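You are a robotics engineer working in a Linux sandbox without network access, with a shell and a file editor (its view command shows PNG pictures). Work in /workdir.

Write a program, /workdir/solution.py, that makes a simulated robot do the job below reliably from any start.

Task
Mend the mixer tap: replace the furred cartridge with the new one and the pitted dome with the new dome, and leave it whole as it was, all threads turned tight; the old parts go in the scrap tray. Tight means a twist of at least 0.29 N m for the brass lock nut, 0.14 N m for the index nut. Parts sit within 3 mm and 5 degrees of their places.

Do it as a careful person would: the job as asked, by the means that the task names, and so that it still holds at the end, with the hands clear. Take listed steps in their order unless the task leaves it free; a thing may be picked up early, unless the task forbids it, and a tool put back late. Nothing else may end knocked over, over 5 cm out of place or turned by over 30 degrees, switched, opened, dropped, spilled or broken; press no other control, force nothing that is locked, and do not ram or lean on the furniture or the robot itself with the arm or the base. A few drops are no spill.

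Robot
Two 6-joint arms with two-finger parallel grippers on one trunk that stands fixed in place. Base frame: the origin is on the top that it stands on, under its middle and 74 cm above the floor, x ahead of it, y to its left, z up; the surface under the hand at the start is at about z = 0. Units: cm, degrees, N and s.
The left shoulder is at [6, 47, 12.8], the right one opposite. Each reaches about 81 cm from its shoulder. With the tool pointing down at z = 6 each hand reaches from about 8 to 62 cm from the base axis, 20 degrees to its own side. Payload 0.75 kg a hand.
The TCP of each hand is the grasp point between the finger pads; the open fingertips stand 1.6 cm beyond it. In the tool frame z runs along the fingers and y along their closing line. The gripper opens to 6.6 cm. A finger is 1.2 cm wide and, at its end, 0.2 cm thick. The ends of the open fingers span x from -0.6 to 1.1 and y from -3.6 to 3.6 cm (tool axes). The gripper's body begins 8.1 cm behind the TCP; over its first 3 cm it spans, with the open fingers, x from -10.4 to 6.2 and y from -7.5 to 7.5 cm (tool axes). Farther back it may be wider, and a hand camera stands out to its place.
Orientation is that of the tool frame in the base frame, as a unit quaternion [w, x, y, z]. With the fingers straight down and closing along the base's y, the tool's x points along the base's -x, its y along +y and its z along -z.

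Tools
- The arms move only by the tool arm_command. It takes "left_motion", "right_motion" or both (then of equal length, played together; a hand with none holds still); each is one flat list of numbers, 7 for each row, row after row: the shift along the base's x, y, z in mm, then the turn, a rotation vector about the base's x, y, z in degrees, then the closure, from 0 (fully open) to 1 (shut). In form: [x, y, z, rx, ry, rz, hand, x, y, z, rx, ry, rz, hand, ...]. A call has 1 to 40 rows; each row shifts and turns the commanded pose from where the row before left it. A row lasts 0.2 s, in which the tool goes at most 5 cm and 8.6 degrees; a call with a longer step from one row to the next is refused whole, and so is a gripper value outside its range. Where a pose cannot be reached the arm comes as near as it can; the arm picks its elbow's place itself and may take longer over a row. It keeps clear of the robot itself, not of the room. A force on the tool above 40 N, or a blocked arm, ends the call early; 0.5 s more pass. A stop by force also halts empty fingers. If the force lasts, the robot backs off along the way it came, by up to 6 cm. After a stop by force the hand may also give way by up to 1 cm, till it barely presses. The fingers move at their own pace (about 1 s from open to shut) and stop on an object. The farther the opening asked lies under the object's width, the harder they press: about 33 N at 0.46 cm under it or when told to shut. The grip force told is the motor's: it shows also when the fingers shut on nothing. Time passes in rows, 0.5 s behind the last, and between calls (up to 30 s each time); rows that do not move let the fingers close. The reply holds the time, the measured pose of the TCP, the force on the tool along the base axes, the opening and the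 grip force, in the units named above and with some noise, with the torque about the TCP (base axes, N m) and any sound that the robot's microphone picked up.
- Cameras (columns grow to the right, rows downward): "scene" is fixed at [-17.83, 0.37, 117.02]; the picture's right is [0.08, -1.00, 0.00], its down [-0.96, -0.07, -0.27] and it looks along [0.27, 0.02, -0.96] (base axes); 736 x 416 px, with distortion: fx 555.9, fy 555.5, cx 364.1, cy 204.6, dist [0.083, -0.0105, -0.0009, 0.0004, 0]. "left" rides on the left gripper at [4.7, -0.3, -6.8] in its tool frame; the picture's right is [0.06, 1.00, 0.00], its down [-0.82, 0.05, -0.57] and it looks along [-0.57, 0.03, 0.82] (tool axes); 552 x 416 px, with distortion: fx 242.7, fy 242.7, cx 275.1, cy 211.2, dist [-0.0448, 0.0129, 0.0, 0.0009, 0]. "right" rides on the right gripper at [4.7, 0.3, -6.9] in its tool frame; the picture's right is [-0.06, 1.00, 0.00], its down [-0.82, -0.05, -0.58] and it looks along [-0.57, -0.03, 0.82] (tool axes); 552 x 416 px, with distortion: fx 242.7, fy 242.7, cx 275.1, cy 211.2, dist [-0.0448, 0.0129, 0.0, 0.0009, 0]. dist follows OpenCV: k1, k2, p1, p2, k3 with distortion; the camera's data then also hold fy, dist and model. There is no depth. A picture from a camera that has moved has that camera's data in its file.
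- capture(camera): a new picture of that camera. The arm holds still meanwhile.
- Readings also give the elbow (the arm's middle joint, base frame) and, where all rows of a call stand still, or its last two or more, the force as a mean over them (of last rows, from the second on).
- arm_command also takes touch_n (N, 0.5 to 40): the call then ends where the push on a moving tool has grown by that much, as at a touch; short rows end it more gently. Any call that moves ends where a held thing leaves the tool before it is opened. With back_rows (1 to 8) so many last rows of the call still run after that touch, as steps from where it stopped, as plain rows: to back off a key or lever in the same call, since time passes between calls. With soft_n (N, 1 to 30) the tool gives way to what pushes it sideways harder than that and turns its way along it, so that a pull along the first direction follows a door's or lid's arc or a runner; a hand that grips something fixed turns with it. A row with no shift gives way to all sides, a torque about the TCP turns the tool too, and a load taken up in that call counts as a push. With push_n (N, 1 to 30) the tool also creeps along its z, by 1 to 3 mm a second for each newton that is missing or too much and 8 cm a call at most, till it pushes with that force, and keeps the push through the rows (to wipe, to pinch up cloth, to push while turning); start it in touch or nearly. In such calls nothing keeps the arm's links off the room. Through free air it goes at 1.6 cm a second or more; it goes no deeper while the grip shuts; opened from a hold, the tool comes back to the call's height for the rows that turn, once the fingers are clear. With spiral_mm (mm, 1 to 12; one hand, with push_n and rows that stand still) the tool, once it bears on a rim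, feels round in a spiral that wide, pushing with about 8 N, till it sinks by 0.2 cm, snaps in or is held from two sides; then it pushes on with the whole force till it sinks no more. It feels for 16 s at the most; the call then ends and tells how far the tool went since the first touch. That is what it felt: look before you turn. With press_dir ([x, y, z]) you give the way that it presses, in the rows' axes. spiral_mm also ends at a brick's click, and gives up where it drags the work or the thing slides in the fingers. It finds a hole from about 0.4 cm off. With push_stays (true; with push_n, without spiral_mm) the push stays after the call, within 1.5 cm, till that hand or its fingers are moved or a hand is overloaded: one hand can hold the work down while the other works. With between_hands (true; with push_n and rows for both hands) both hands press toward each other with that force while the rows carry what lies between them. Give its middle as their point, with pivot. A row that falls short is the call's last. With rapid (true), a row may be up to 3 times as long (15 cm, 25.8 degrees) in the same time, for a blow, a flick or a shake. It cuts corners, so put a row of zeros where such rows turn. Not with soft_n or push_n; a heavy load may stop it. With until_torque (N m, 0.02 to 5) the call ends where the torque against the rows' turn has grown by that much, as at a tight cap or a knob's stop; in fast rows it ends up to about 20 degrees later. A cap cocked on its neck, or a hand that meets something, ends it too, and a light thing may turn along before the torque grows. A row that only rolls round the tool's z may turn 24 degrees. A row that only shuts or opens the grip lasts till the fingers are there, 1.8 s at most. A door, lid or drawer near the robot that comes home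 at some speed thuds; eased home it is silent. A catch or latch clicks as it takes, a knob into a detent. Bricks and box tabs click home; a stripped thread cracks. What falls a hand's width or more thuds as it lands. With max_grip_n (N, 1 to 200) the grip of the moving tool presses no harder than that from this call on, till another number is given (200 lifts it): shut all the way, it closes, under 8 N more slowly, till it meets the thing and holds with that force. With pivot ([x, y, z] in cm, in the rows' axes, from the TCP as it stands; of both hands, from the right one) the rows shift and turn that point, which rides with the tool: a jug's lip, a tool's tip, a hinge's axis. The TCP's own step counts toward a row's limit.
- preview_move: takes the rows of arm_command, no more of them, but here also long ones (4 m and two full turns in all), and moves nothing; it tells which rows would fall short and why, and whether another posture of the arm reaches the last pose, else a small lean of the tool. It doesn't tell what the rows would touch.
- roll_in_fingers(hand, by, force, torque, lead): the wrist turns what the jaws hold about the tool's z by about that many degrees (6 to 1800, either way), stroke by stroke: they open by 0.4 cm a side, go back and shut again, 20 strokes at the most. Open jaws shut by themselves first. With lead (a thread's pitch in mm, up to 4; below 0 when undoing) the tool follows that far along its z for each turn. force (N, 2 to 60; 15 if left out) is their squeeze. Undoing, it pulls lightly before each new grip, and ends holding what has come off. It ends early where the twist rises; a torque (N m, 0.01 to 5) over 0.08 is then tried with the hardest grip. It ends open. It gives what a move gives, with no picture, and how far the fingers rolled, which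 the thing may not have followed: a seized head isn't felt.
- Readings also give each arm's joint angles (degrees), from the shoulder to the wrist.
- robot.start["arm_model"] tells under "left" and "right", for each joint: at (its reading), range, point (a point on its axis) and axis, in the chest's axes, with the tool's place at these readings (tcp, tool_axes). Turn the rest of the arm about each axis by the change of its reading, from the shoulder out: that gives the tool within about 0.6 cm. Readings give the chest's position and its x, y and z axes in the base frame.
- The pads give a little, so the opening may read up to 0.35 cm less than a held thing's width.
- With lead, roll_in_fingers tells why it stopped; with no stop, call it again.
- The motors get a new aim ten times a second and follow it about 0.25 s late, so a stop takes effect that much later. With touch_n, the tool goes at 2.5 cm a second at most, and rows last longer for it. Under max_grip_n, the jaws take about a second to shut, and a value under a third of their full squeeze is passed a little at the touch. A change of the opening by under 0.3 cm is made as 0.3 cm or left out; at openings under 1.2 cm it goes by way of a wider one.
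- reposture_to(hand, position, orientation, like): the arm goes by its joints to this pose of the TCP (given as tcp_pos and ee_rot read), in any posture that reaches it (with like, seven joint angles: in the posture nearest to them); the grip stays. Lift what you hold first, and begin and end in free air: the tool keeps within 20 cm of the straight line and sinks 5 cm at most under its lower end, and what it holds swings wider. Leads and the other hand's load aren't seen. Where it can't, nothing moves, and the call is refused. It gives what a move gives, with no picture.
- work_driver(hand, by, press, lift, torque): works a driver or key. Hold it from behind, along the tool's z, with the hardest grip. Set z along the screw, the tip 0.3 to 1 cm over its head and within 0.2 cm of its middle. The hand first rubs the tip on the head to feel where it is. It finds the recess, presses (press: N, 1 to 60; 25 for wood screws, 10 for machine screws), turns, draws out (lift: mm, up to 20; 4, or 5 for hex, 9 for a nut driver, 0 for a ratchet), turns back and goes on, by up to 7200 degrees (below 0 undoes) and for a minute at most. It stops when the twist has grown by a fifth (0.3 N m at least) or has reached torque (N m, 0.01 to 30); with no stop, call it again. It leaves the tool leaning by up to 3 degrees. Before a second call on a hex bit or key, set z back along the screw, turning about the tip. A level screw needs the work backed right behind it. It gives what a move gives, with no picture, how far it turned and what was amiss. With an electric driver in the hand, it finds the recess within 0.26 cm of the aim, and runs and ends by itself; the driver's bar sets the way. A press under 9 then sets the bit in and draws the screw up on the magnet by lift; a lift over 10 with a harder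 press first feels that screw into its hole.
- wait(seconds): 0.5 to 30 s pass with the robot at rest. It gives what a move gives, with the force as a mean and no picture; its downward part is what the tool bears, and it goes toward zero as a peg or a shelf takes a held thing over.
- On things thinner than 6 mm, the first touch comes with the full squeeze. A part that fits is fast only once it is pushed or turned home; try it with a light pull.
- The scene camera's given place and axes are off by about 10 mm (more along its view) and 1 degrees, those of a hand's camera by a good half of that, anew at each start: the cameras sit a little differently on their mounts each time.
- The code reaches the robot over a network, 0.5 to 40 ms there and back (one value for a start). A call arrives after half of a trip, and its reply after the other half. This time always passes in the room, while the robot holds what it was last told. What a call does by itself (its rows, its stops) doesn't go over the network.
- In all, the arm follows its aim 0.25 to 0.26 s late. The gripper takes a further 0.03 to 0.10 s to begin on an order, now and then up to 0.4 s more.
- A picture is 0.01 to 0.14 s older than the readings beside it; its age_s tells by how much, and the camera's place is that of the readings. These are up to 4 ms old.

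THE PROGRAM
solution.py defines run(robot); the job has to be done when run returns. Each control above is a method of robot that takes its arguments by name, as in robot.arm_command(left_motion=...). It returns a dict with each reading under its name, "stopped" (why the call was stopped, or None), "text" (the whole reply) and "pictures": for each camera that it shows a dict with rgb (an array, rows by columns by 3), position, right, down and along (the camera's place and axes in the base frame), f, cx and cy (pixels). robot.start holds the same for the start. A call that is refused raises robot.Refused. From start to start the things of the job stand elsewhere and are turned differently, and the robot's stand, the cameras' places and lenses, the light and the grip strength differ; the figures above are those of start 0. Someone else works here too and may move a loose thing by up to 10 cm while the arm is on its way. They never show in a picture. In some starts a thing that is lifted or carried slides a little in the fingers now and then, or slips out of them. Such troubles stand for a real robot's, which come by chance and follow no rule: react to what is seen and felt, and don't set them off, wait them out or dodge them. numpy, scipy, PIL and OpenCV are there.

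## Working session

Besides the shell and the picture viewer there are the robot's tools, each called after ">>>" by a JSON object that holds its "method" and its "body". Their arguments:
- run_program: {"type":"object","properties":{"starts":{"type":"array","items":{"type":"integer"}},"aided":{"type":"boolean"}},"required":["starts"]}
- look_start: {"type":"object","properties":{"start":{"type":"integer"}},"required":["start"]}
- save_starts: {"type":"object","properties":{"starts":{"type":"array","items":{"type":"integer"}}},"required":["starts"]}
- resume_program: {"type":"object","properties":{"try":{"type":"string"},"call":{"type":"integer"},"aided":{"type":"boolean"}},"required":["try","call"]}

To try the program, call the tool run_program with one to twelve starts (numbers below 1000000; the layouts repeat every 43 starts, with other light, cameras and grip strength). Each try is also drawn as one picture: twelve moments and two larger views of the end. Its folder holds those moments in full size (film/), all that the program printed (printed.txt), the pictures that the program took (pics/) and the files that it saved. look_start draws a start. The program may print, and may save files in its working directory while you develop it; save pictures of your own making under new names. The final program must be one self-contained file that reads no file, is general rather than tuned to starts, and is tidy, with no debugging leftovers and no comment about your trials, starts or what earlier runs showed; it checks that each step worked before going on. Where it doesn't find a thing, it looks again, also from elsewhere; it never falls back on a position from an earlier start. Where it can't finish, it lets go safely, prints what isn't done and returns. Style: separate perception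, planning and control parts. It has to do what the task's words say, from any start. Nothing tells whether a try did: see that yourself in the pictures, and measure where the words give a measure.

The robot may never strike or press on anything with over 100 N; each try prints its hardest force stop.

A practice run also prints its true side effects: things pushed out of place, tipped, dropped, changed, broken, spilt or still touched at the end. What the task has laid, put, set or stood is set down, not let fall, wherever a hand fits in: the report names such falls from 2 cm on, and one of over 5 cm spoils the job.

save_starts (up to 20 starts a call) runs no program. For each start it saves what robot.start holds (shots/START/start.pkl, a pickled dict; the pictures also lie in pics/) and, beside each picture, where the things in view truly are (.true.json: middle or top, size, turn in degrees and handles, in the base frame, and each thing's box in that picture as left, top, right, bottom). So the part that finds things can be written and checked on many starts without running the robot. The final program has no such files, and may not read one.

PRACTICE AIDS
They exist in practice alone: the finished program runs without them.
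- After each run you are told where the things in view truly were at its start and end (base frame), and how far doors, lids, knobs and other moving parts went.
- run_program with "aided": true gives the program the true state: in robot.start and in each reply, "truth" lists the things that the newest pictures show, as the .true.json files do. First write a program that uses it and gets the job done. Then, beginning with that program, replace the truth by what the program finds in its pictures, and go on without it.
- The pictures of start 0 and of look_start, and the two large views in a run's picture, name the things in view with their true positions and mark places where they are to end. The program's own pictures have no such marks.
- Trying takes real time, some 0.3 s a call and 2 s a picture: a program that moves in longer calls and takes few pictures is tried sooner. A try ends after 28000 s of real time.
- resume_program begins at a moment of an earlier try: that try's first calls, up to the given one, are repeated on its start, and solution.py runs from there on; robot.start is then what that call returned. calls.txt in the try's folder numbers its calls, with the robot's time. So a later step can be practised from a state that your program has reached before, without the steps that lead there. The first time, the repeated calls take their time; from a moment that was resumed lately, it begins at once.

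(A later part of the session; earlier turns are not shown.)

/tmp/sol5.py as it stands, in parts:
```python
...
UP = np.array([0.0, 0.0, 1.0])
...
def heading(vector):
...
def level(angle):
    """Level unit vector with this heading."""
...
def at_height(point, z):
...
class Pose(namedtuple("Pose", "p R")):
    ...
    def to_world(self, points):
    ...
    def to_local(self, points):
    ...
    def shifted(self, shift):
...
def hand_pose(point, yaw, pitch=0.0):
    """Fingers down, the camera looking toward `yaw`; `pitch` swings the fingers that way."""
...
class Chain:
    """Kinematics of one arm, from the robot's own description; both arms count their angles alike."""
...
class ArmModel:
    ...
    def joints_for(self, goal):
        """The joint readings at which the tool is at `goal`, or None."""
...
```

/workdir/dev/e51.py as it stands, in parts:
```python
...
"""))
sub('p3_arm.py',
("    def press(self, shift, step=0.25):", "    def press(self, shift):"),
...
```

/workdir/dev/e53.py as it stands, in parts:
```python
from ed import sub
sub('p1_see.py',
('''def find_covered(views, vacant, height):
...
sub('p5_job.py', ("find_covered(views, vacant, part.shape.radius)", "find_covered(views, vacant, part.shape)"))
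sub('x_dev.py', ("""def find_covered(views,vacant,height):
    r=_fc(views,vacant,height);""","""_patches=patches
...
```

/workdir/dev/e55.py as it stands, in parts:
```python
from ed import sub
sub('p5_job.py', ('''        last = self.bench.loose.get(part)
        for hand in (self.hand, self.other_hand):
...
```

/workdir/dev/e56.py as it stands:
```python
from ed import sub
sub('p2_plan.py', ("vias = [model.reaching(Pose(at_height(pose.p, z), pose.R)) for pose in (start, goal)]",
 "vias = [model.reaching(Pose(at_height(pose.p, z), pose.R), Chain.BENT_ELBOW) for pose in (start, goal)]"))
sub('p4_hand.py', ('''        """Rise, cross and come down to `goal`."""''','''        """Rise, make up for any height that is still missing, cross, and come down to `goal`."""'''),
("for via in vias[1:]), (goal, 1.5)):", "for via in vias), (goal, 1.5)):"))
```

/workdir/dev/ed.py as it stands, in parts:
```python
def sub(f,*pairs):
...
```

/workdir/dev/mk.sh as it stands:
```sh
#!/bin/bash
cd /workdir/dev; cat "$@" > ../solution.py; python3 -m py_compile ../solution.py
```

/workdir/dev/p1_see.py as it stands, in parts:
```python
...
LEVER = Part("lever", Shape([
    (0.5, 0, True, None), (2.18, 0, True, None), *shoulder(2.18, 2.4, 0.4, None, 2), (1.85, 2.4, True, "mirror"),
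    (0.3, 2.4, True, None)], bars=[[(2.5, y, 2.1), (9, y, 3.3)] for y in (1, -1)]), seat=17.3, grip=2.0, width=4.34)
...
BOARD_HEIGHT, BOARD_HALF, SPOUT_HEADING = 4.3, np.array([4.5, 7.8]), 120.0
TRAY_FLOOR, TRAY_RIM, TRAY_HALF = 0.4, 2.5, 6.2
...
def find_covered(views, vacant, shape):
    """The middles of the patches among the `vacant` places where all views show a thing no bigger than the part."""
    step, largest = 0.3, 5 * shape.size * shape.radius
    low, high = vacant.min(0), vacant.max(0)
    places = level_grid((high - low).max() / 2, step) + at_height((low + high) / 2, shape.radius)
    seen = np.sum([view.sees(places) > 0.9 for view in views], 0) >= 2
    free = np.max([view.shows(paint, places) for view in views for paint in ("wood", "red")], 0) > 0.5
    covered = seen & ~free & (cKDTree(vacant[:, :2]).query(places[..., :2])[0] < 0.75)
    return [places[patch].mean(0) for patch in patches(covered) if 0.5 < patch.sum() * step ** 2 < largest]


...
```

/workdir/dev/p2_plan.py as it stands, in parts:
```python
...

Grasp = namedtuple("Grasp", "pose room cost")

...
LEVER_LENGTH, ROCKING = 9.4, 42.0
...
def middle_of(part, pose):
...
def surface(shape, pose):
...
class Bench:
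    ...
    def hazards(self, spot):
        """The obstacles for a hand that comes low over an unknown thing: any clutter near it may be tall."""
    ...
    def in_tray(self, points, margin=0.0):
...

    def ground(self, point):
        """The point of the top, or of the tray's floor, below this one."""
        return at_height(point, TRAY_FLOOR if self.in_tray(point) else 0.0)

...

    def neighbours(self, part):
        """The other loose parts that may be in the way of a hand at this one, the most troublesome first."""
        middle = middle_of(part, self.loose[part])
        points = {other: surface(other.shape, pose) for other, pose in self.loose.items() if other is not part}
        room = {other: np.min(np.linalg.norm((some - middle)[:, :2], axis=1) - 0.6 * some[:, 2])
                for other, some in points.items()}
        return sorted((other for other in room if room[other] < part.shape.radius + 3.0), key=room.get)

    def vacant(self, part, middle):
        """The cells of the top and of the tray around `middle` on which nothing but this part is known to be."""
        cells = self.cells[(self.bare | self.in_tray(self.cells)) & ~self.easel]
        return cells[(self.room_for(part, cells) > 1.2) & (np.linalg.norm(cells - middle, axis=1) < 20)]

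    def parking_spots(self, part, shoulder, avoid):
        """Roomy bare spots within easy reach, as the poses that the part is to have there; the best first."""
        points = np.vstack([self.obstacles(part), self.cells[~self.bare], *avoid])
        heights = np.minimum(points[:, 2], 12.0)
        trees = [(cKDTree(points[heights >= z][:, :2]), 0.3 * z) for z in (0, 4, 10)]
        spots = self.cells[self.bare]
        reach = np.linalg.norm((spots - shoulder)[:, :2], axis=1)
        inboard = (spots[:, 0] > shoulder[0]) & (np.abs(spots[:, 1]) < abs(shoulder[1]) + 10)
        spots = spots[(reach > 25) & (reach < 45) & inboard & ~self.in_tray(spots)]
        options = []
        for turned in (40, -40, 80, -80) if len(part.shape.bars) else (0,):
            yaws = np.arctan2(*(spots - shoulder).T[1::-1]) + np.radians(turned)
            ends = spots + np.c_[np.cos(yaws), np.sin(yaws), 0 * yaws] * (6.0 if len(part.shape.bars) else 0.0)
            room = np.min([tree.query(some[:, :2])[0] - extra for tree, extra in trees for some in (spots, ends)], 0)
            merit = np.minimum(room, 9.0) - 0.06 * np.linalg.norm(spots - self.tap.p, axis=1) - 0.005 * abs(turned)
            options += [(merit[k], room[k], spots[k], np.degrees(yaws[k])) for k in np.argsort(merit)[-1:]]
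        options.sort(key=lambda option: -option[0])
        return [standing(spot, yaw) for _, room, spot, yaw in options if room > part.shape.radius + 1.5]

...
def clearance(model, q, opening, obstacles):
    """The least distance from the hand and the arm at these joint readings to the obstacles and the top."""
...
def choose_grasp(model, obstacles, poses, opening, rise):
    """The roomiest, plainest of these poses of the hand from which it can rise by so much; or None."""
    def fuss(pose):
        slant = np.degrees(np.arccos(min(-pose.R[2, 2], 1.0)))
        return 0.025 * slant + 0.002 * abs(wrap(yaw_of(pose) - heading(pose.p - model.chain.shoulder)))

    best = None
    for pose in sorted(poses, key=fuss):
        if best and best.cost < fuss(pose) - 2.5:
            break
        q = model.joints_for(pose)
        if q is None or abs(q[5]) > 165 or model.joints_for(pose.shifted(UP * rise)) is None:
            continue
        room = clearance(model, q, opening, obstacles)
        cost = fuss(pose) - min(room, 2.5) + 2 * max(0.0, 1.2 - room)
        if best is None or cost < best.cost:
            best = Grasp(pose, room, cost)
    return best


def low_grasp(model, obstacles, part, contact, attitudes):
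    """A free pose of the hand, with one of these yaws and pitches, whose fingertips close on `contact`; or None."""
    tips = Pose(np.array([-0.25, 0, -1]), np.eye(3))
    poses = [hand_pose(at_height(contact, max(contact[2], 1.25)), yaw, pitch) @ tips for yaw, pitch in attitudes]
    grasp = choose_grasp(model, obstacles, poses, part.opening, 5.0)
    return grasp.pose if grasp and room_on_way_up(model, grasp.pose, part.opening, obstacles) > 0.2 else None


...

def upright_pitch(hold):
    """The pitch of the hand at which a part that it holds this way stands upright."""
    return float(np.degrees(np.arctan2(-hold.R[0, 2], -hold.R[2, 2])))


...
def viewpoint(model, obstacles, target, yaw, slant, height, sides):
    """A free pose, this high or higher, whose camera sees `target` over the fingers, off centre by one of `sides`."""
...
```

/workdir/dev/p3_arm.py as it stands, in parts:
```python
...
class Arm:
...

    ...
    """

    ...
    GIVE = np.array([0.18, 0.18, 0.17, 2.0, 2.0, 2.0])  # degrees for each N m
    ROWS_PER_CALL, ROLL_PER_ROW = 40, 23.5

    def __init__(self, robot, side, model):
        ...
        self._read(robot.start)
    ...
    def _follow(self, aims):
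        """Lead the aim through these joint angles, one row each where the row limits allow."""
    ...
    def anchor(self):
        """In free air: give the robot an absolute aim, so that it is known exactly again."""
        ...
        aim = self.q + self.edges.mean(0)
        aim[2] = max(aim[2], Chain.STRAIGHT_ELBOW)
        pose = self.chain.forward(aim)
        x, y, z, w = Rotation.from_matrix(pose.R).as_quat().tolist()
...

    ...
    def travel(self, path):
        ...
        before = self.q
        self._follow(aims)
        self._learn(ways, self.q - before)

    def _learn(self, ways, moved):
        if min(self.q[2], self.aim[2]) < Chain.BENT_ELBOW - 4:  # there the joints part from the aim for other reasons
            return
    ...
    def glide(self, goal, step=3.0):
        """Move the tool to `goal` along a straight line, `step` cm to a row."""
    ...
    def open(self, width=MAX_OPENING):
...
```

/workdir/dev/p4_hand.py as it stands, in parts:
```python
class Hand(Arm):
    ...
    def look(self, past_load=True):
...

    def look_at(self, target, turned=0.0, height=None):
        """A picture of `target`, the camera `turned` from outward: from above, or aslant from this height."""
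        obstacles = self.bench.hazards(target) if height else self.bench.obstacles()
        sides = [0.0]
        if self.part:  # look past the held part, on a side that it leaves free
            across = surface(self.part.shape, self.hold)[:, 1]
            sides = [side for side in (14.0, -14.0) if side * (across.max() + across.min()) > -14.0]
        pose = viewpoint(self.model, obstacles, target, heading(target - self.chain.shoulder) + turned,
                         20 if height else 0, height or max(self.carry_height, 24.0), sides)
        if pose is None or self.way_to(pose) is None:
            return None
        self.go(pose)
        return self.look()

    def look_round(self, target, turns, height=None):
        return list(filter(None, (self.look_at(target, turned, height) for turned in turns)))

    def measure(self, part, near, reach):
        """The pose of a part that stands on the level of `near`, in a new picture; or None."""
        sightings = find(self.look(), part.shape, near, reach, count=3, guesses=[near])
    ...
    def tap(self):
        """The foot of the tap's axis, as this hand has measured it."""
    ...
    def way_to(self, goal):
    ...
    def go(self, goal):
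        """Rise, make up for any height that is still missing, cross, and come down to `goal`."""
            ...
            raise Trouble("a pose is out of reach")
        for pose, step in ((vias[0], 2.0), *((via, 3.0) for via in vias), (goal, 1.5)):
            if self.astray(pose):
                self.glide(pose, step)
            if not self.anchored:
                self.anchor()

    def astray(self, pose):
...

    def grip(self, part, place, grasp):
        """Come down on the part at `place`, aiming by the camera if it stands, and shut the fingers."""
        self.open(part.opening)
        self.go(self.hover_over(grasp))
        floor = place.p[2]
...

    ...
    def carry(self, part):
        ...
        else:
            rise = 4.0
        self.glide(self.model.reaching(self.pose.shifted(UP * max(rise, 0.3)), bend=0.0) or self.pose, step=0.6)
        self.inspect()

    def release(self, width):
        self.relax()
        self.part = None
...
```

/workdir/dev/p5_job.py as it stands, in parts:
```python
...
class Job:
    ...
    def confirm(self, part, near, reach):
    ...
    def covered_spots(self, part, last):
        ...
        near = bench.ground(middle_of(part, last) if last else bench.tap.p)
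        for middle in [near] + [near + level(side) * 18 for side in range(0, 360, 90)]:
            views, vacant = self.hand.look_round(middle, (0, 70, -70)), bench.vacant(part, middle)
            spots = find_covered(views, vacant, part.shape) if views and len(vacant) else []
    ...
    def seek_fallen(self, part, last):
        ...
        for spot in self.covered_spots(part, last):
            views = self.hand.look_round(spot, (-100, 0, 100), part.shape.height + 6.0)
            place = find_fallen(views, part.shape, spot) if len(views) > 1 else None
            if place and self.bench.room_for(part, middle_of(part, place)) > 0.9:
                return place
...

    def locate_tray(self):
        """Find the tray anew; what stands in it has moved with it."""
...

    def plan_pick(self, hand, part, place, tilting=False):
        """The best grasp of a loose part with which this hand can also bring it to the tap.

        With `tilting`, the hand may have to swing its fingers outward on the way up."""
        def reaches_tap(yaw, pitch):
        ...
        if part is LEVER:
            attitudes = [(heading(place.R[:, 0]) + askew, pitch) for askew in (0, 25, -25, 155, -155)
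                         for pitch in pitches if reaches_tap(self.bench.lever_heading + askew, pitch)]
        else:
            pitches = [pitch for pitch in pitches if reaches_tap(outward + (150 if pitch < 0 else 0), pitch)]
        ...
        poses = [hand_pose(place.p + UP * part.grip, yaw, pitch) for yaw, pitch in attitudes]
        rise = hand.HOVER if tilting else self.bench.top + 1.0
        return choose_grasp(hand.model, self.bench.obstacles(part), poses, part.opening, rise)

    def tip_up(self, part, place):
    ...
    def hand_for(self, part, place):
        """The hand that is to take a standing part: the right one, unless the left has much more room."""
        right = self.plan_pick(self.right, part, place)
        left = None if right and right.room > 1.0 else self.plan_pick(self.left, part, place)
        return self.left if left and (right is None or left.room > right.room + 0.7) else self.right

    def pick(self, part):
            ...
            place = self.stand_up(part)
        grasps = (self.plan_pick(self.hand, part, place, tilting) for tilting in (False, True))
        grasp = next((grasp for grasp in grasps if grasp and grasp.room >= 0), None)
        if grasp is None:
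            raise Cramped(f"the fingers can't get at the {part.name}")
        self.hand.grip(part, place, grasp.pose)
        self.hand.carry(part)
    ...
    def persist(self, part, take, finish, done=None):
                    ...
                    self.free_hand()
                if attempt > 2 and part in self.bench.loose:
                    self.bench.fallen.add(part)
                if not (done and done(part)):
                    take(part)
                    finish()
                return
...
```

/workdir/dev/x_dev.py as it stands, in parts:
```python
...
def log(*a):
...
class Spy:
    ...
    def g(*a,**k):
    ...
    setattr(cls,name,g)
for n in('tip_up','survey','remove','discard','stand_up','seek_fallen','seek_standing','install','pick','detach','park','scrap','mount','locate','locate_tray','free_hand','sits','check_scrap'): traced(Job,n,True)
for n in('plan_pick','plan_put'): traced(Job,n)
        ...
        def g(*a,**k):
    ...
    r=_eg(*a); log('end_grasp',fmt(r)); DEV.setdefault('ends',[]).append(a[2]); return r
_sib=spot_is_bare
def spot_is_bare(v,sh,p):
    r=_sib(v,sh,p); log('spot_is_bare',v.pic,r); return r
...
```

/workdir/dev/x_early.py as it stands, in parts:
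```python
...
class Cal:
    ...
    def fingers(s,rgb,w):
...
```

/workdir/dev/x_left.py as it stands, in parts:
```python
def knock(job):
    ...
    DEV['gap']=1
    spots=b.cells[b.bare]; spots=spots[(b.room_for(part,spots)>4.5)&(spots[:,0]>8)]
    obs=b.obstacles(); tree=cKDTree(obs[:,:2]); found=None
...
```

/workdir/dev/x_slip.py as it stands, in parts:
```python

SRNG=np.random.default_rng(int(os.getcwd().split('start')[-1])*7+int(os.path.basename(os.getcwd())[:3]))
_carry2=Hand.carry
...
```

View /tmp/m1.png

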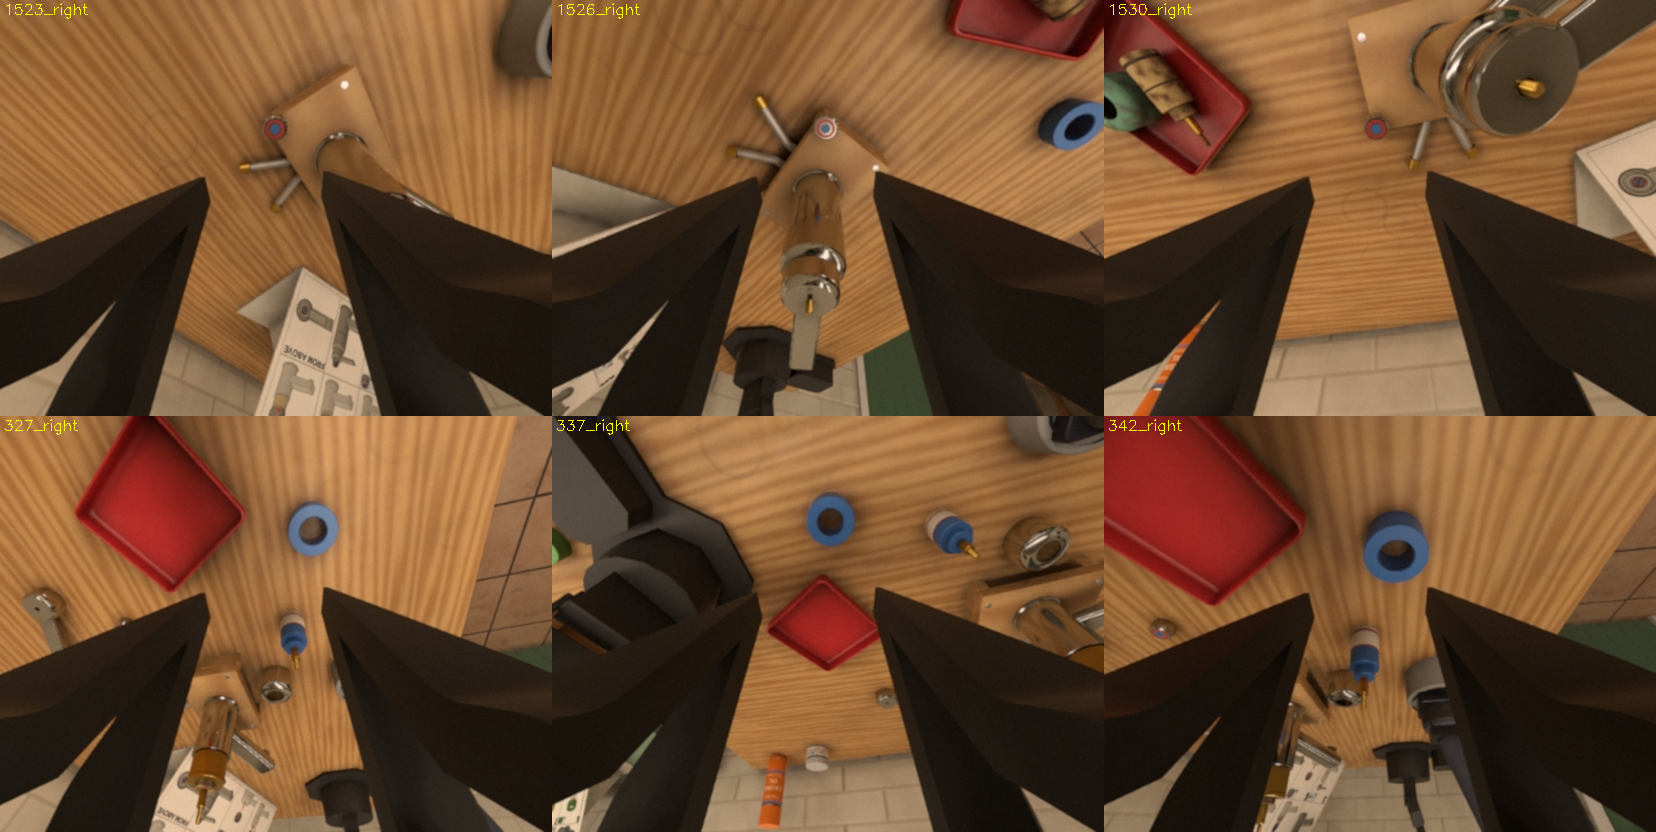

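```bash
cd /workdir/runs/081_start426 && grep -n "LEFTDROP\|TROUBLE\|TEXT\|USE" log.txt | cut -c1-260 | head -40; cat printed.txt
```

```text
44: 240   TEXT arm_command ['heard: pop']
47: 250  LEFTDROP lever [22.62  8.67  1.56]
65: 292   USE left
92: 364     USE right
106: 400   !! TROUBLE in pick the fingers can't get at the lever p [22.75  8.43  8.32] w 6.54
123: 439   USE left
138: 472     USE right
155: 531   !! TROUBLE in pick the fingers can't get at the lever p [22.55  8.83  8.99] w 6.54
173: 570   USE left
188: 602     USE right
202: 638   !! TROUBLE in pick the fingers can't get at the lever p [22.46  8.67  8.54] w 6.54
222: 695   USE left
237: 727     USE right
251: 764   !! TROUBLE in pick the fingers can't get at the lever p [22.72  8.36  8.8 ] w 6.54
269: 802   USE left
284: 835     USE right
298: 873   !! TROUBLE in pick the fingers can't get at the lever p [22.85  8.38  8.79] w 6.54
318: 931   USE left
333: 964     USE right
347:1000   !! TROUBLE in pick the fingers can't get at the lever p [22.8   8.34  9.11] w 6.54
365:1036   USE left
380:1068     USE right
394:1105   !! TROUBLE in pick the fingers can't get at the lever p [22.68  8.23  8.39] w 6.54
411:1140   USE left
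426:1175     USE right
443:1234   !! TROUBLE in pick the fingers can't get at the lever p [22.82  8.94  8.43] w 6.54
461:1272   USE left
476:1305     USE right
490:1339   !! TROUBLE in pick the fingers can't get at the lever p [22.53  8.34  9.13] w 6.54
507:1373   USE left
522:1406     USE right
537:1464     !! TROUBLE in locate the lever is not to be seen p [22.84  9.26  8.4 ] w 6.54
558:1530   USE left
573:1564     USE right
588:1619      TEXT arm_command ['right hand out of reach, approached as far as the arm can: row 1 (row 1: the arm is stretched; short by 0.8 cm and 0.0 degrees)']
589:1619      !! TROUBLE in seek_fallen the arm was stopped on its way p [23.86  8.05  8.47] w 6.54
591:1624  !! TROUBLE in free_hand a pose is out of reach p [24.02  8.72 23.17] w 6.54
592:1627 TEXT arm_command ['right hand out of reach, approached as far as the arm can: row 3 (row 3: joint 3 at its end (1 is at the shoulder); short by 1.6 cm and 4.0 degrees)']
Test drop; trying again.
The fingers can't get at the lever; trying again.
The fingers can't get at the lever; trying again.
The fingers can't get at the lever; trying again.
The fingers can't get at the lever; trying again.
The lever is not to be seen; trying again.
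Stopped: the arm was stopped on its way. Not done: taking off the lever, scrapping the pitted dome, taking off the lock nut, scrapping the furred cartridge, fitting the new cartridge, tightening the lock nut, fitting the new dome, fitting the lever, tightening the index nut, checking the scrap tray.
In bringing the hand clear: a pose is out of reach.
In bringing the hand clear: the arm was stopped on its way.
```

```bash
cd /workdir/runs/081_start426 && awk '$1>=1596' steps.txt | cut -c1-200; awk '$1>=1436 && $1<=1464' steps.txt | cut -c1-200
```

```text
1596 r look_at/go/glide/travel [ 3.54 -4.33 27.74] j6 101 F [0.  8.9 4. ] tw 0.08 w 6.54 lag [ 0.72 -2.78  1.69 -0.39 -1.06  0.4 ]
1597 r look_at/go/glide/travel [ 3.39 -4.71 18.3 ] j6 101 F [0.8 4.8 2.4] tw 0.09 w 6.54 lag [ 0.82 -1.65  0.98 -0.52 -1.05  0.68]
1598 r look_at/look/picture/rest [ 3.42 -4.71 18.3 ] j6 101 F [0.4 3.2 1.6] tw 0.06 w 6.54 lag [ 0.85 -1.65  0.98 -0.51 -1.05  0.68]
1600 r look_at/go/glide/travel [ 3.2  -4.58 24.22] j6 101 F [ 0.8 -7.6 -3.9] tw 0.05 w 6.54 lag [ 0.52 -1.68  0.82 -0.42 -1.05  0.34]
1601 r look_at/go/glide/travel [ 3.59 -4.71 23.78] j6 101 F [-1.4  3.5  3.4] tw -0.07 w 6.54 lag [ 0.18 -1.71  1.45 -0.22 -0.96 -0.31]
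1602 r look_at/go/glide/travel [ 4.1  -8.72 23.79] j6 2 F [-0.6  4.5  1.9] tw -0.05 w 6.54 lag [ 0.06 -1.72  0.36  1.02 -0.3  -1.52]
1603 r look_at/go/glide/travel [ 4.43 -8.46  8.44] j6 4 F [1.3 0.1 3.3] tw 0.00 w 6.54 lag [-0.35 -0.99  0.6   4.13 -0.41 -4.4 ]
1604 r look_at/look/picture/rest [ 4.48 -8.44  8.44] j6 4 F [0.8 0.  2.8] tw 0.05 w 6.54 lag [-0.36 -0.99  0.57  4.63 -0.32 -4.9 ]
1606 r look_at/go/glide/travel [ 4.74 -8.44 23.62] j6 1 F [ 0.7  0.2 -3.7] tw -0.09 w 6.54 lag [-0.05 -1.79 -0.88  0.73  0.07 -1.18]
1607 r look_at/go/glide/travel [ 7.76 -3.44 24.01] j6 -108 F [-1.7 -7.5 -3.9] tw -0.13 w 6.54 lag [-0.22 -0.33 -1.21  0.33  0.9  -0.77]
1608 r look_at/go/glide/travel [ 7.94 -3.34 18.23] j6 -110 F [0. 2. 3.] tw -0.06 w 6.54 lag [ 0.12 -0.54 -0.28 -0.03  0.63 -0.08]
1609 r look_at/look/picture/rest [ 7.96 -3.34 18.18] j6 -110 F [-0.4  2.2  2.4] tw -0.09 w 6.54 lag [ 0.14 -0.51 -0.42 -0.02  0.79 -0.08]
1611 r look_at/go/glide/travel [ 7.97 -3.17 24.22] j6 -108 F [-0.6 -8.1 -4. ] tw 0.09 w 6.54 lag [ 0.14 -0.3  -1.14  0.39  0.8   0.2 ]
1612 r look_at/go/glide/travel [20.84  3.24 23.97] j6 1 F [ -2.9 -11.4  -5.1] tw 0.09 w 6.54 lag [-0.45 -1.93  1.45  0.72 -1.43 -0.03]
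1613 r look_at/look/picture/rest [20.84  3.24 23.97] j6 1 F [ -3.5 -10.7  -4.7] tw 0.11 w 6.54 lag [-0.45 -1.93  1.45  0.72 -1.43 -0.03]
1615 r look_at/go/glide/travel [24.42  8.22 24.03] j6 98 F [ -4.5 -12.5  -6.5] tw 0.08 w 6.54 lag [ 0.21 -2.39  2.2  -0.62 -1.92  0.53]
1616 r look_at/go/glide/travel [23.91  8.05  8.83] j6 99 F [-2.4 -8.5 -1.6] tw 0.10 w 6.54 lag [ 0.4  -5.22  8.13 -0.39 -4.98  0.16]
1617 r look_at/look/picture/rest [23.91  8.06  8.83] j6 99 F [-2.6 -8.3  0.1] tw 0.08 w 6.54 lag [ 0.4  -5.23  8.14 -0.4  -4.96  0.16]
1619 r look_at/go/glide/travel [23.86  8.05  8.47] j6 99 F [-0.5 -0.6 -0.3] tw 0.10 w 6.54 lag [ -0.03 -27.04  19.14  -0.14 -16.18  -0.78]
1620 r free_hand/let_go/release/relax [23.89  8.3   9.51] j6 99 F [ 0.5  1.6 -2.5] tw 0.09 w 6.54 lag [ 0.11 -1.57  1.71  0.18 -0.41 -0.08]
1621 r let_go/release/open/rest [23.88  8.3   9.51] j6 99 F [ 0.9  0.9 -1.9] tw 0.06 w 6.54 lag [ 0.1  -1.57  1.71  0.18 -0.42 -0.08]
1622 r free_hand/go/glide/travel [24.08  9.23 25.82] j6 100 F [-2.5 -7.6 -9.9] tw -0.03 w 6.54 lag [ -0.11 -16.83  31.96  -0.07 -15.89  -1.07]
1623 r stand_clear/free_hand/go/anchor [23.76  8.21 19.44] j6 100 F [0.5 4.4 2.6] tw 0.04 w 6.54 lag [ 0.05 -4.41  7.01 -0.21 -3.78 -0.03]
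1624 r free_hand/go/glide/travel [24.02  8.72 23.17] j6 100 F [ 0.2  2.  -3.3] tw -0.10 w 6.54 lag [ -0.29 -18.48  31.31  -0.17 -17.78  -1.02]
1625 r stand_clear/let_go/release/relax [24.02  8.69 23.83] j6 100 F [2.6 7.1 6.3] tw -0.01 w 6.54 lag [-0.04 -0.46 -1.4   0.09  0.55 -0.03]
1626 r let_go/release/open/rest [24.02  8.69 23.83] j6 100 F [2.2 6.8 6.5] tw -0.02 w 6.54 lag [-0.04 -0.46 -1.4   0.09  0.55 -0.03]
1627 r retreat/go/glide/travel [24.01  8.9  25.16] j6 100 F [-0.2 -0.9 -4. ] tw 0.09 w 6.54 lag [ -0.35 -28.5   34.94   0.09 -31.32  -0.96]
1436 r look_at/look/picture/rest [20.63 -8.81 23.86] j6 72 F [-1.3 -3.2 -1.8] tw 0.10 w 6.54 lag [ 0.19 -1.34  0.11  0.06 -0.47  0.01]
1438 r look_at/go/glide/travel [22.9   8.66 23.75] j6 1 F [-2.4 -7.2 -2.3] tw -0.08 w 6.54 lag [ 0.09 -1.07 -0.39  0.57 -0.25 -0.77]
1439 r look_at/go/glide/travel [23.17  8.75  8.27] j6 0 F [0.5 0.7 2. ] tw 0.04 w 6.54 lag [-0.39 -1.2   0.49  0.93 -0.19 -0.67]
1440 r look_at/look/picture/rest [23.17  8.75  8.22] j6 0 F [1.1 0.6 2.9] tw 0.03 w 6.54 lag [-0.39 -1.21  0.4   0.93 -0.08 -0.67]
1442 r look_at/go/glide/travel [23.1   8.8  27.92] j6 0 F [ -3.6 -11.6  -6.2] tw -0.08 w 6.54 lag [-0.39 -1.89  1.28  0.63 -1.26 -0.64]
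1443 r look_at/go/glide/travel [ 3.47 -4.25 27.75] j6 101 F [-0.7  9.7  4.5] tw 0.05 w 6.54 lag [ 0.37 -2.51  1.02 -0.23 -0.72  0.59]
1444 r look_at/go/glide/travel [ 3.42 -4.59 18.48] j6 101 F [0.5 3.2 2.1] tw 0.11 w 6.54 lag [ 0.39 -1.52  0.82 -0.48 -0.76  0.4 ]
1445 r look_at/look/picture/rest [ 3.42 -4.55 18.46] j6 101 F [0.5 2.2 2.4] tw 0.05 w 6.54 lag [ 0.39 -1.52  0.77 -0.48 -0.6   0.4 ]
1447 r look_at/go/glide/travel [ 3.48 -4.53 23.53] j6 102 F [ 0.4 -4.7 -3.6] tw 0.07 w 6.54 lag [ 0.42 -1.36 -0.64 -0.37  0.15  0.28]
1448 r look_at/go/glide/travel [ 4.54 -8.6  24.23] j6 1 F [-1.3  5.6  2.5] tw -0.07 w 6.54 lag [-0.51 -1.46  0.13  0.98 -0.62 -1.48]
1449 r look_at/go/glide/travel [ 4.57 -8.02  8.83] j6 3 F [-1.2  0.5  2.9] tw 0.02 w 6.54 lag [-0.51 -0.73  0.53  3.23 -0.43 -3.45]
1450 r look_at/look/picture/rest [ 4.57 -8.01  8.73] j6 3 F [-0.8  1.1  3. ] tw 0.02 w 6.54 lag [-0.52 -0.89  0.47  3.33 -0.2  -3.45]
1452 r look_at/go/glide/travel [ 4.82 -8.04 23.71] j6 0 F [-1.1 -0.2 -3. ] tw -0.09 w 6.54 lag [-0.18 -1.75 -0.54  0.88 -0.14 -1.14]
1453 r look_at/go/glide/travel [ 7.86 -3.59 23.71] j6 -108 F [-0.7 -8.3 -2.6] tw -0.08 w 6.54 lag [-0.23 -0.12 -1.77  0.14  1.13 -0.52]
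1454 r look_at/go/glide/travel [ 7.72 -3.13 18.17] j6 -109 F [0.8 0.4 1.8] tw -0.11 w 6.54 lag [ 0.3  -0.61 -0.08 -0.14  0.68 -0.49]
1455 r look_at/look/picture/rest [ 7.7  -3.16 18.06] j6 -109 F [-1.   2.   2.3] tw -0.09 w 6.54 lag [ 0.29 -0.63 -0.27 -0.15  0.79 -0.49]
1457 r look_at/go/glide/travel [ 7.65 -3.19 23.91] j6 -107 F [-1.1 -7.2 -4.3] tw 0.10 w 6.54 lag [ 0.25 -0.07 -1.91  0.35  1.21  0.26]
1458 r look_at/go/glide/travel [20.86  3.24 23.97] j6 1 F [ -3.4 -11.2  -5.8] tw 0.08 w 6.54 lag [-0.5  -1.33  0.19  0.6  -0.68 -0.01]
1459 r look_at/look/picture/rest [20.86  3.24 23.97] j6 1 F [ -2.7 -11.5  -5. ] tw 0.08 w 6.54 lag [-0.5  -1.33  0.19  0.6  -0.68 -0.01]
1461 r look_at/go/glide/travel [22.8   9.49 24.11] j6 1 F [ -2.4 -12.8  -5.5] tw -0.08 w 6.54 lag [-0.48 -1.39  0.23  0.71 -0.59 -0.75]
1462 r look_at/go/glide/travel [22.84  9.26  8.4 ] j6 0 F [-2.8 -6.2 -0.5] tw -0.05 w 6.54 lag [-0.24 -1.34  0.57  0.54 -0.63 -0.54]
1463 r look_at/look/picture/rest [22.84  9.26  8.4 ] j6 0 F [-1.9 -7.7  0.5] tw -0.07 w 6.54 lag [-0.24 -1.34  0.57  0.54 -0.63 -0.54]
```

```bash
cd /workdir && rm -rf dev_bak82 && cp -r dev dev_bak82 && cd dev && cat > /tmp/e1.py <<'EOF'
import sys; sys.path.insert(0,'/workdir/dev')
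from ed import sub
# A
sub('p4_hand.py',
(('    def look_at(self, target','    def look_round'),'''    def look_at(self, target, turned=0.0, height=None):
        """A picture of `target` from above, or aslant from this height; or None.

        The camera is `turned` from outward, or by less where the arm doesn't get there."""
        obstacles = self.bench.hazards(target) if height else self.bench.obstacles()
        outward, sides = heading(target - self.chain.shoulder), [0.0]
        if self.part:  # look past the held part, on a side that it leaves free
            across = surface(self.part.shape, self.hold)[:, 1]
            sides = [side for side in (14.0, -14.0) if side * (across.max() + across.min()) > -14.0]
        for share in (1.0, 0.6, 0.3) if turned else (1.0,):
            pose = viewpoint(self.model, obstacles, target, outward + share * turned,
                             20 if height else 0, height or max(self.carry_height, 24.0), sides)
            if pose and self.way_to(pose):
                with suppress(Barred):
                    self.go(pose)
                    return self.look()
        return None

'''),
# F
('''        for pose, step in ((vias[0], 2.0), *((via, 3.0) for via in vias), (goal, 1.5)):
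            if self.astray(pose):
                self.glide(pose, step)
            if not self.anchored:
                self.anchor()
''','''        for via, step in ((vias[0], 2.0), *((via, 3.0) for via in vias)):
            if self.astray(via):
                self.glide(via, step)
            if not self.anchored:
                self.anchor()
        if self.astray(goal):
            self.glide(goal, step=1.5)
'''),
# C
('''    def grip(self, part, place, grasp):
        """Come down on the part at `place`, aiming by the camera if it stands, and shut the fingers."""
        self.open(part.opening)
''','''    def grip(self, part, place, grasp, opening=None):
        """Come down on the part at `place`, aiming by the camera if it stands, and shut the fingers."""
        self.open(opening or part.opening)
'''),
# E
('''        else:
            rise = 4.0
        self.glide(''','''        else:
            rise = 4.0
            clear = lever_way_out(self.model, self.bench.obstacles(), self.pose, self.hold) if part is LEVER else None
            if clear:
                self.glide(clear, step=0.6)
        self.glide('''),
)
sub('p3_arm.py',
('''        aim[2] = max(aim[2], Chain.STRAIGHT_ELBOW)
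''','''        if aim[2] < Chain.STRAIGHT_ELBOW:
            aim += (Chain.BENT_ELBOW - aim[2]) * self.FOLDING
'''),
('''    ROWS_PER_CALL, ROLL''','''    FOLDING = np.array([0.0, -0.53, 1.0, 0.0, -0.47, 0.0])  # draws the hand back toward the shoulder
    MOST_LAG = 3.5
    ROWS_PER_CALL, ROLL'''),
('''        self._follow(aims)
        self._learn(ways, self.q - before)
''','''        self._follow(aims)
        self._learn(ways, self.q - before)
        if np.abs(self.aim - self.q).max() > self.MOST_LAG:  # the reckoning of the aim has drifted
            self.anchored = False
'''))
sub('p1_see.py',
('at_height((low + high) / 2, shape.radius)','(low + high) / 2 + UP * shape.radius'))
sub('p2_plan.py',
('"pose room cost"','"pose opening room cost"'),
('Grasp(pose, room, cost)','Grasp(pose, opening, room, cost)'),
(('    def ground(self','    def neighbours'),'''    def over_board(self, points):
        return np.all(np.abs(self.tap.to_local(points)[..., :2]) < BOARD_HALF + 0.5, -1)

    def ground(self, point):
        """The point of the tap's board, of the tray's floor or of the top that lies below this one."""
        if point[2] > BOARD_HEIGHT - 1.0 and self.over_board(point):
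            return at_height(point, BOARD_HEIGHT)
        return at_height(point, TRAY_FLOOR if self.in_tray(point) else 0.0)

    def room_for(self, part, points, floor):
        """How far these points lie, seen from above, from anything but this part that rises above `floor`."""
        obstacles = self.obstacles(part)
        return cKDTree(obstacles[obstacles[:, 2] > floor + 0.1, :2]).query(points[..., :2])[0]

'''),
(('    def vacant(self','    def parking_spots'),'''    def search_spots(self, near):
        """The middles of the areas in which a part that fell over `near` may have come to rest, the nearest first."""
        around = [at_height(near, 0) + shift for shift in (0, *(level(side) * 18 for side in range(0, 360, 90)))]
        board_ends = self.tap.to_world([(0, y, BOARD_HEIGHT) for y in (6, -6)])
        return sorted(map(self.ground, [*around, *board_ends]), key=lambda spot: np.linalg.norm(spot - near))

    def vacant(self, part, middle):
        """The cells around `middle`, and on its level, on which nothing but this part is known to be."""
        if middle[2] == BOARD_HEIGHT:
            cells = self.cells[self.over_board(self.cells)] + UP * BOARD_HEIGHT
        else:
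            cells = self.cells[(self.bare | self.in_tray(self.cells)) & ~self.easel]
        return cells[(self.room_for(part, cells, middle[2]) > 1.2) & (np.linalg.norm(cells - middle, axis=1) < 20)]

'''),
('''    poses = [hand_pose(at_height(contact, max(contact[2], 1.25)), yaw, pitch) @ tips for yaw, pitch in attitudes]
''','''    lowest = 1.25 + (BOARD_HEIGHT if contact[2] > BOARD_HEIGHT else 0.0)
    poses = [hand_pose(at_height(contact, max(contact[2], lowest)), yaw, pitch) @ tips for yaw, pitch in attitudes]
'''),
('''def upright_pitch(hold):''','''def lever_way_out(model, obstacles, grasp, hold):
    """Where to draw the gripped lever back to before it is lifted, if its bar may lie under a tall thing; or None."""
    anything, tall = (cKDTree(obstacles[obstacles[:, 2] > z, :2]) for z in (0.0, BOARD_HEIGHT + 0.5))
    back, pose = -level(heading((grasp @ hold).R[:, 0])), None
    for distance in np.arange(1.0, LEVER_LENGTH):
        if tall.query(surface(LEVER.shape, (pose or grasp) @ hold)[:, :2])[0].min() > 2.0:
            break
        ahead = grasp.shifted(back * distance + UP * 0.5)
        q, hub_room = model.joints_for(ahead), anything.query((ahead @ hold).p[:2])[0] - LEVER.shape.radius
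        if q is None or min(hub_room, clearance(model, q, LEVER.width, obstacles)) < 0.2:
            break
        pose = ahead
    return pose


def upright_pitch(hold):'''))
sub('p5_job.py',
('''        for middle in [near] + [near + level(side) * 18 for side in range(0, 360, 90)]:
''','''        for middle in bench.search_spots(near):
'''),
('''(-100, 0, 100), part.shape.height + 6.0)''','''(-100, 0, 100), spot[2] + part.shape.height + 6.0)'''),
('''middle_of(part, place)) > 0.9''','''middle_of(part, place), spot[2]) > 0.9'''),
('''place, tilting=False):''','''place, cramped=False):'''),
('''        With `tilting`, the hand may have to swing its fingers outward on the way up."""''',
 '''        Where it is `cramped`, the fingers open less and may have to swing outward on the way up."""'''),
('''            attitudes = [(heading(place.R[:, 0]) + askew, pitch) for askew in (0, 25, -25, 155, -155)
                         for pitch in pitches if reaches_tap(self.bench.lever_heading + askew, pitch)]
''','''            askews = (0, 25, -25, 155, -155) + ((35, -35, 145, -145, 180) if cramped else ())
            attitudes = [(heading(place.R[:, 0]) + askew, pitch) for askew in askews
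                         for pitch in pitches if reaches_tap(self.bench.lever_heading + askew, pitch)]
'''),
('''        rise = hand.HOVER if tilting else self.bench.top + 1.0
        return choose_grasp(hand.model, self.bench.obstacles(part), poses, part.opening, rise)
''','''        opening, rise = (part.width + 0.8, hand.HOVER) if cramped else (part.opening, self.bench.top + 1.0)
        return choose_grasp(hand.model, self.bench.obstacles(part), poses, opening, rise)
'''),
('''place, tilting) for tilting in (False, True))''','''place, cramped) for cramped in (False, True))'''),
('''self.hand.grip(part, place, grasp.pose)''','''self.hand.grip(part, place, grasp.pose, grasp.opening)'''),
('''    def locate_tray(self):''','''    def locate_neighbours(self, part):
        """Find the standing parts anew that a fallen one may have pushed."""
        bench = self.bench
        for other, last in list(bench.loose.items()):
            if other not in bench.fallen and np.linalg.norm(last.p - bench.loose[part].p) < 20:
                bench.loose[other] = self.confirm(other, last.p, 14.0) or last

    def locate_tray(self):'''),
('''                if attempt > 2 and part in self.bench.loose:
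                    self.bench.fallen.add(part)
''','''                if attempt > 2 and part in self.bench.loose:
                    self.bench.fallen.add(part)
                if attempt > 1 and part in self.bench.fallen:
                    self.locate_neighbours(part)
'''))
sub('x_left.py',('b.room_for(part,spots)','b.room_for(part,spots,0)'))
sub('x_dev.py',("'sits','check_scrap')","'sits','check_scrap','locate_neighbours')"),
("_sib=spot_is_bare\n","""_lwo=lever_way_out
def lever_way_out(m,o,g,h):
    r=_lwo(m,o,g,h); log('lever_way_out',r and r.p-g.p); return r
_sib=spot_is_bare
"""))
EOF
python3 /tmp/e1.py && grep -n "room_for" *.py | cut -c1-160; awk 'length>120' p[0-5]*.py; cat x_mast.py x_gap.py x_barred.py
```

```text
e44.py:8: ('''    def vacant(self, part, middle):''','''    def room_for(self, part, points):
e44.py:14:        return cells[(room > 1.2) & ''','''        return cells[(self.room_for(part, cells) > 1.2) & '''))
e44.py:24:            if place and self.bench.room_for(part, place.to_world(UP * part.shape.height / 2)) > 0.9:
e45.py:41:            if seen.score > best.score and self.bench.room_for(part, middle_of(part, seen.pose)) > 0.9:
e47.py:175:            if place and self.bench.room_for(part, middle_of(part, place)) > 0.9:
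p2_plan.py:157:    def room_for(self, part, points, floor):
p2_plan.py:182:        return cells[(self.room_for(part, cells, middle[2]) > 1.2) & (np.linalg.norm(cells - middle, axis=1) < 20)]
p5_job.py:138:            if place and self.bench.room_for(part, middle_of(part, place), spot[2]) > 0.9:
x_left.py:6:    spots=b.cells[b.bare]; spots=spots[(b.room_for(part,spots,0)>4.5)&(spots[:,0]>8)]

def knock(job):
    h=job.hand; part=h.part; b=job.bench; start=int(os.getcwd().split('start')[-1])
    want,ang={442:(LEVER,-75),434:(LEVER,-40),445:(INDEX_NUT,-70),441:(INDEX_NUT,-25),428:(LOCK_NUT,-80),439:(LOCK_NUT,-35),422:(OLD_DOME,-60),438:(OLD_CARTRIDGE,-60)}[start]
    if part is not want or DEV.get('gap'): return
    DEV['gap']=1
    spot=MAST_PLACE+level(ang)*(5.35+part.shape.radius)
    for z,t in itertools.product(np.arange(0.5,14,0.5),(0,180,25,-25,155,-155)):
        goal=hand_pose(at_height(spot,z+part.grip),ang+t); q=h.model.joints_for(goal)
        if part is LEVER and (goal@h.hold).R[:,0]@level(ang)<0: continue
        if q is not None and abs(q[5])<170 and room_on_way_up(h.model,goal,part.width+1.0,b.obstacles())>0.6 and clearance(h.model,q-h.model.offsets,part.width+1,MAST)>0.5: break
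    h.go(goal.shifted(UP*10)); h.settle(goal.shifted(UP*10),within=0.1); h.slide(goal,4.0,0.7); log('MASTDROP',part.name,h.foot); h.open(min(6.6,part.width+1.0)); h.rest(8); raise Trouble('test drop')

def knock(job):
    h=job.hand; part=h.part; b=job.bench; start=int(os.getcwd().split('start')[-1])
    want={411:LOCK_NUT,368:LOCK_NUT,325:INDEX_NUT,402:LOCK_NUT,403:INDEX_NUT,360:OLD_DOME,406:OLD_CARTRIDGE,363:LOCK_NUT}[start]
    if part is not want or DEV.get('gap'): return
    DEV['gap']=1; c,d=b.loose[NEW_CARTRIDGE].p,b.loose[NEW_DOME].p
    spot=c+unit(d-c)*(1.9+part.shape.radius)
    for z,t in itertools.product(np.arange(1.5,14),(0,180)):
        goal=hand_pose(at_height(spot,z+part.grip),heading(d-c)+t); q=h.model.joints_for(goal)
        if q is not None and abs(q[5])<160 and room_on_way_up(h.model,goal,part.width+1.4,b.obstacles())>0.5: break
    h.go(goal.shifted(UP*10)); h.settle(goal.shifted(UP*10),within=0.1); h.slide(goal,4.0,0.7); log('GAP',part.name,h.foot); h.open(min(6.6,part.width+1.4)); h.rest(8); raise Trouble('test drop')
_nb=Bench.neighbours
def nb(s,p):
    r=_nb(s,p); log('NEIGHBOURS',p.name,[x.name for x in r]); return r
Bench.neighbours=nb


def run(robot):
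    start = robot.start
    start["pictures"] = {**robot.capture(camera="right")["pictures"], **robot.capture(camera="left")["pictures"]}
    job = Job(robot)
    hand = job.hand
    if start["right_gripper_force"] > 10:
        hand.closure, hand.held = 1.0, hand.width
    for k in range(4):
        try:
            print("from", hand.pose.p.round(2), hand.width)
            hand.glide(hand.pose.shifted(UP * 4), step=0.6)
            print("risen", hand.pose.p.round(2), hand.width)
            hand.retreat()
            print("clear", hand.pose.p.round(2), hand.width)
            break
        except Trouble as trouble:
            print(repr(trouble), hand.pose.p.round(2), hand.force)
```

```bash
cd /workdir/dev && cat > /tmp/e2.py <<'EOF'
import sys; sys.path.insert(0,'/workdir/dev')
from ed import sub
sub('p5_job.py',
('''with which this hand can also bring it to the tap.
''','''with which this hand can also bring it to the tap; or None.
'''),
('''        return choose_grasp(hand.model, self.bench.obstacles(part), poses, opening, rise)
''','''        grasp = choose_grasp(hand.model, self.bench.obstacles(part), poses, opening, rise)
        return grasp if grasp and grasp.room >= 0 else None
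'''),
('''        right = self.plan_pick(self.right, part, place)
        left = None if right and right.room > 1.0 else self.plan_pick(self.left, part, place)
''','''        for cramped in (False, True):
            right = self.plan_pick(self.right, part, place, cramped)
            left = None if right and right.room > 1.0 else self.plan_pick(self.left, part, place, cramped)
            if right or left:
                break
'''),
(('        grasps = (self.plan_pick(self.hand','        if grasp is None:'),'''        grasp = self.plan_pick(self.hand, part, place) or self.plan_pick(self.hand, part, place, cramped=True)
'''))
EOF
python3 /tmp/e2.py && awk 'length>120' p[0-5]*.py; sed -i "s/int(os.path.basename(os.getcwd())\[:3\]))/globals().get('SEED',82))/" x_slip.py && head -3 x_slip.py && ./mk.sh p0_geometry.py p1_see.py p2_plan.py p3_arm.py p4_hand.py p5_job.py x_dev.py x_slip.py && python3 -m pyflakes ../solution.py 2>/dev/null | head
```

```text
SRNG=np.random.default_rng(int(os.getcwd().split('start')[-1])*7+globals().get('SEED',82))
_carry2=Hand.carry
```

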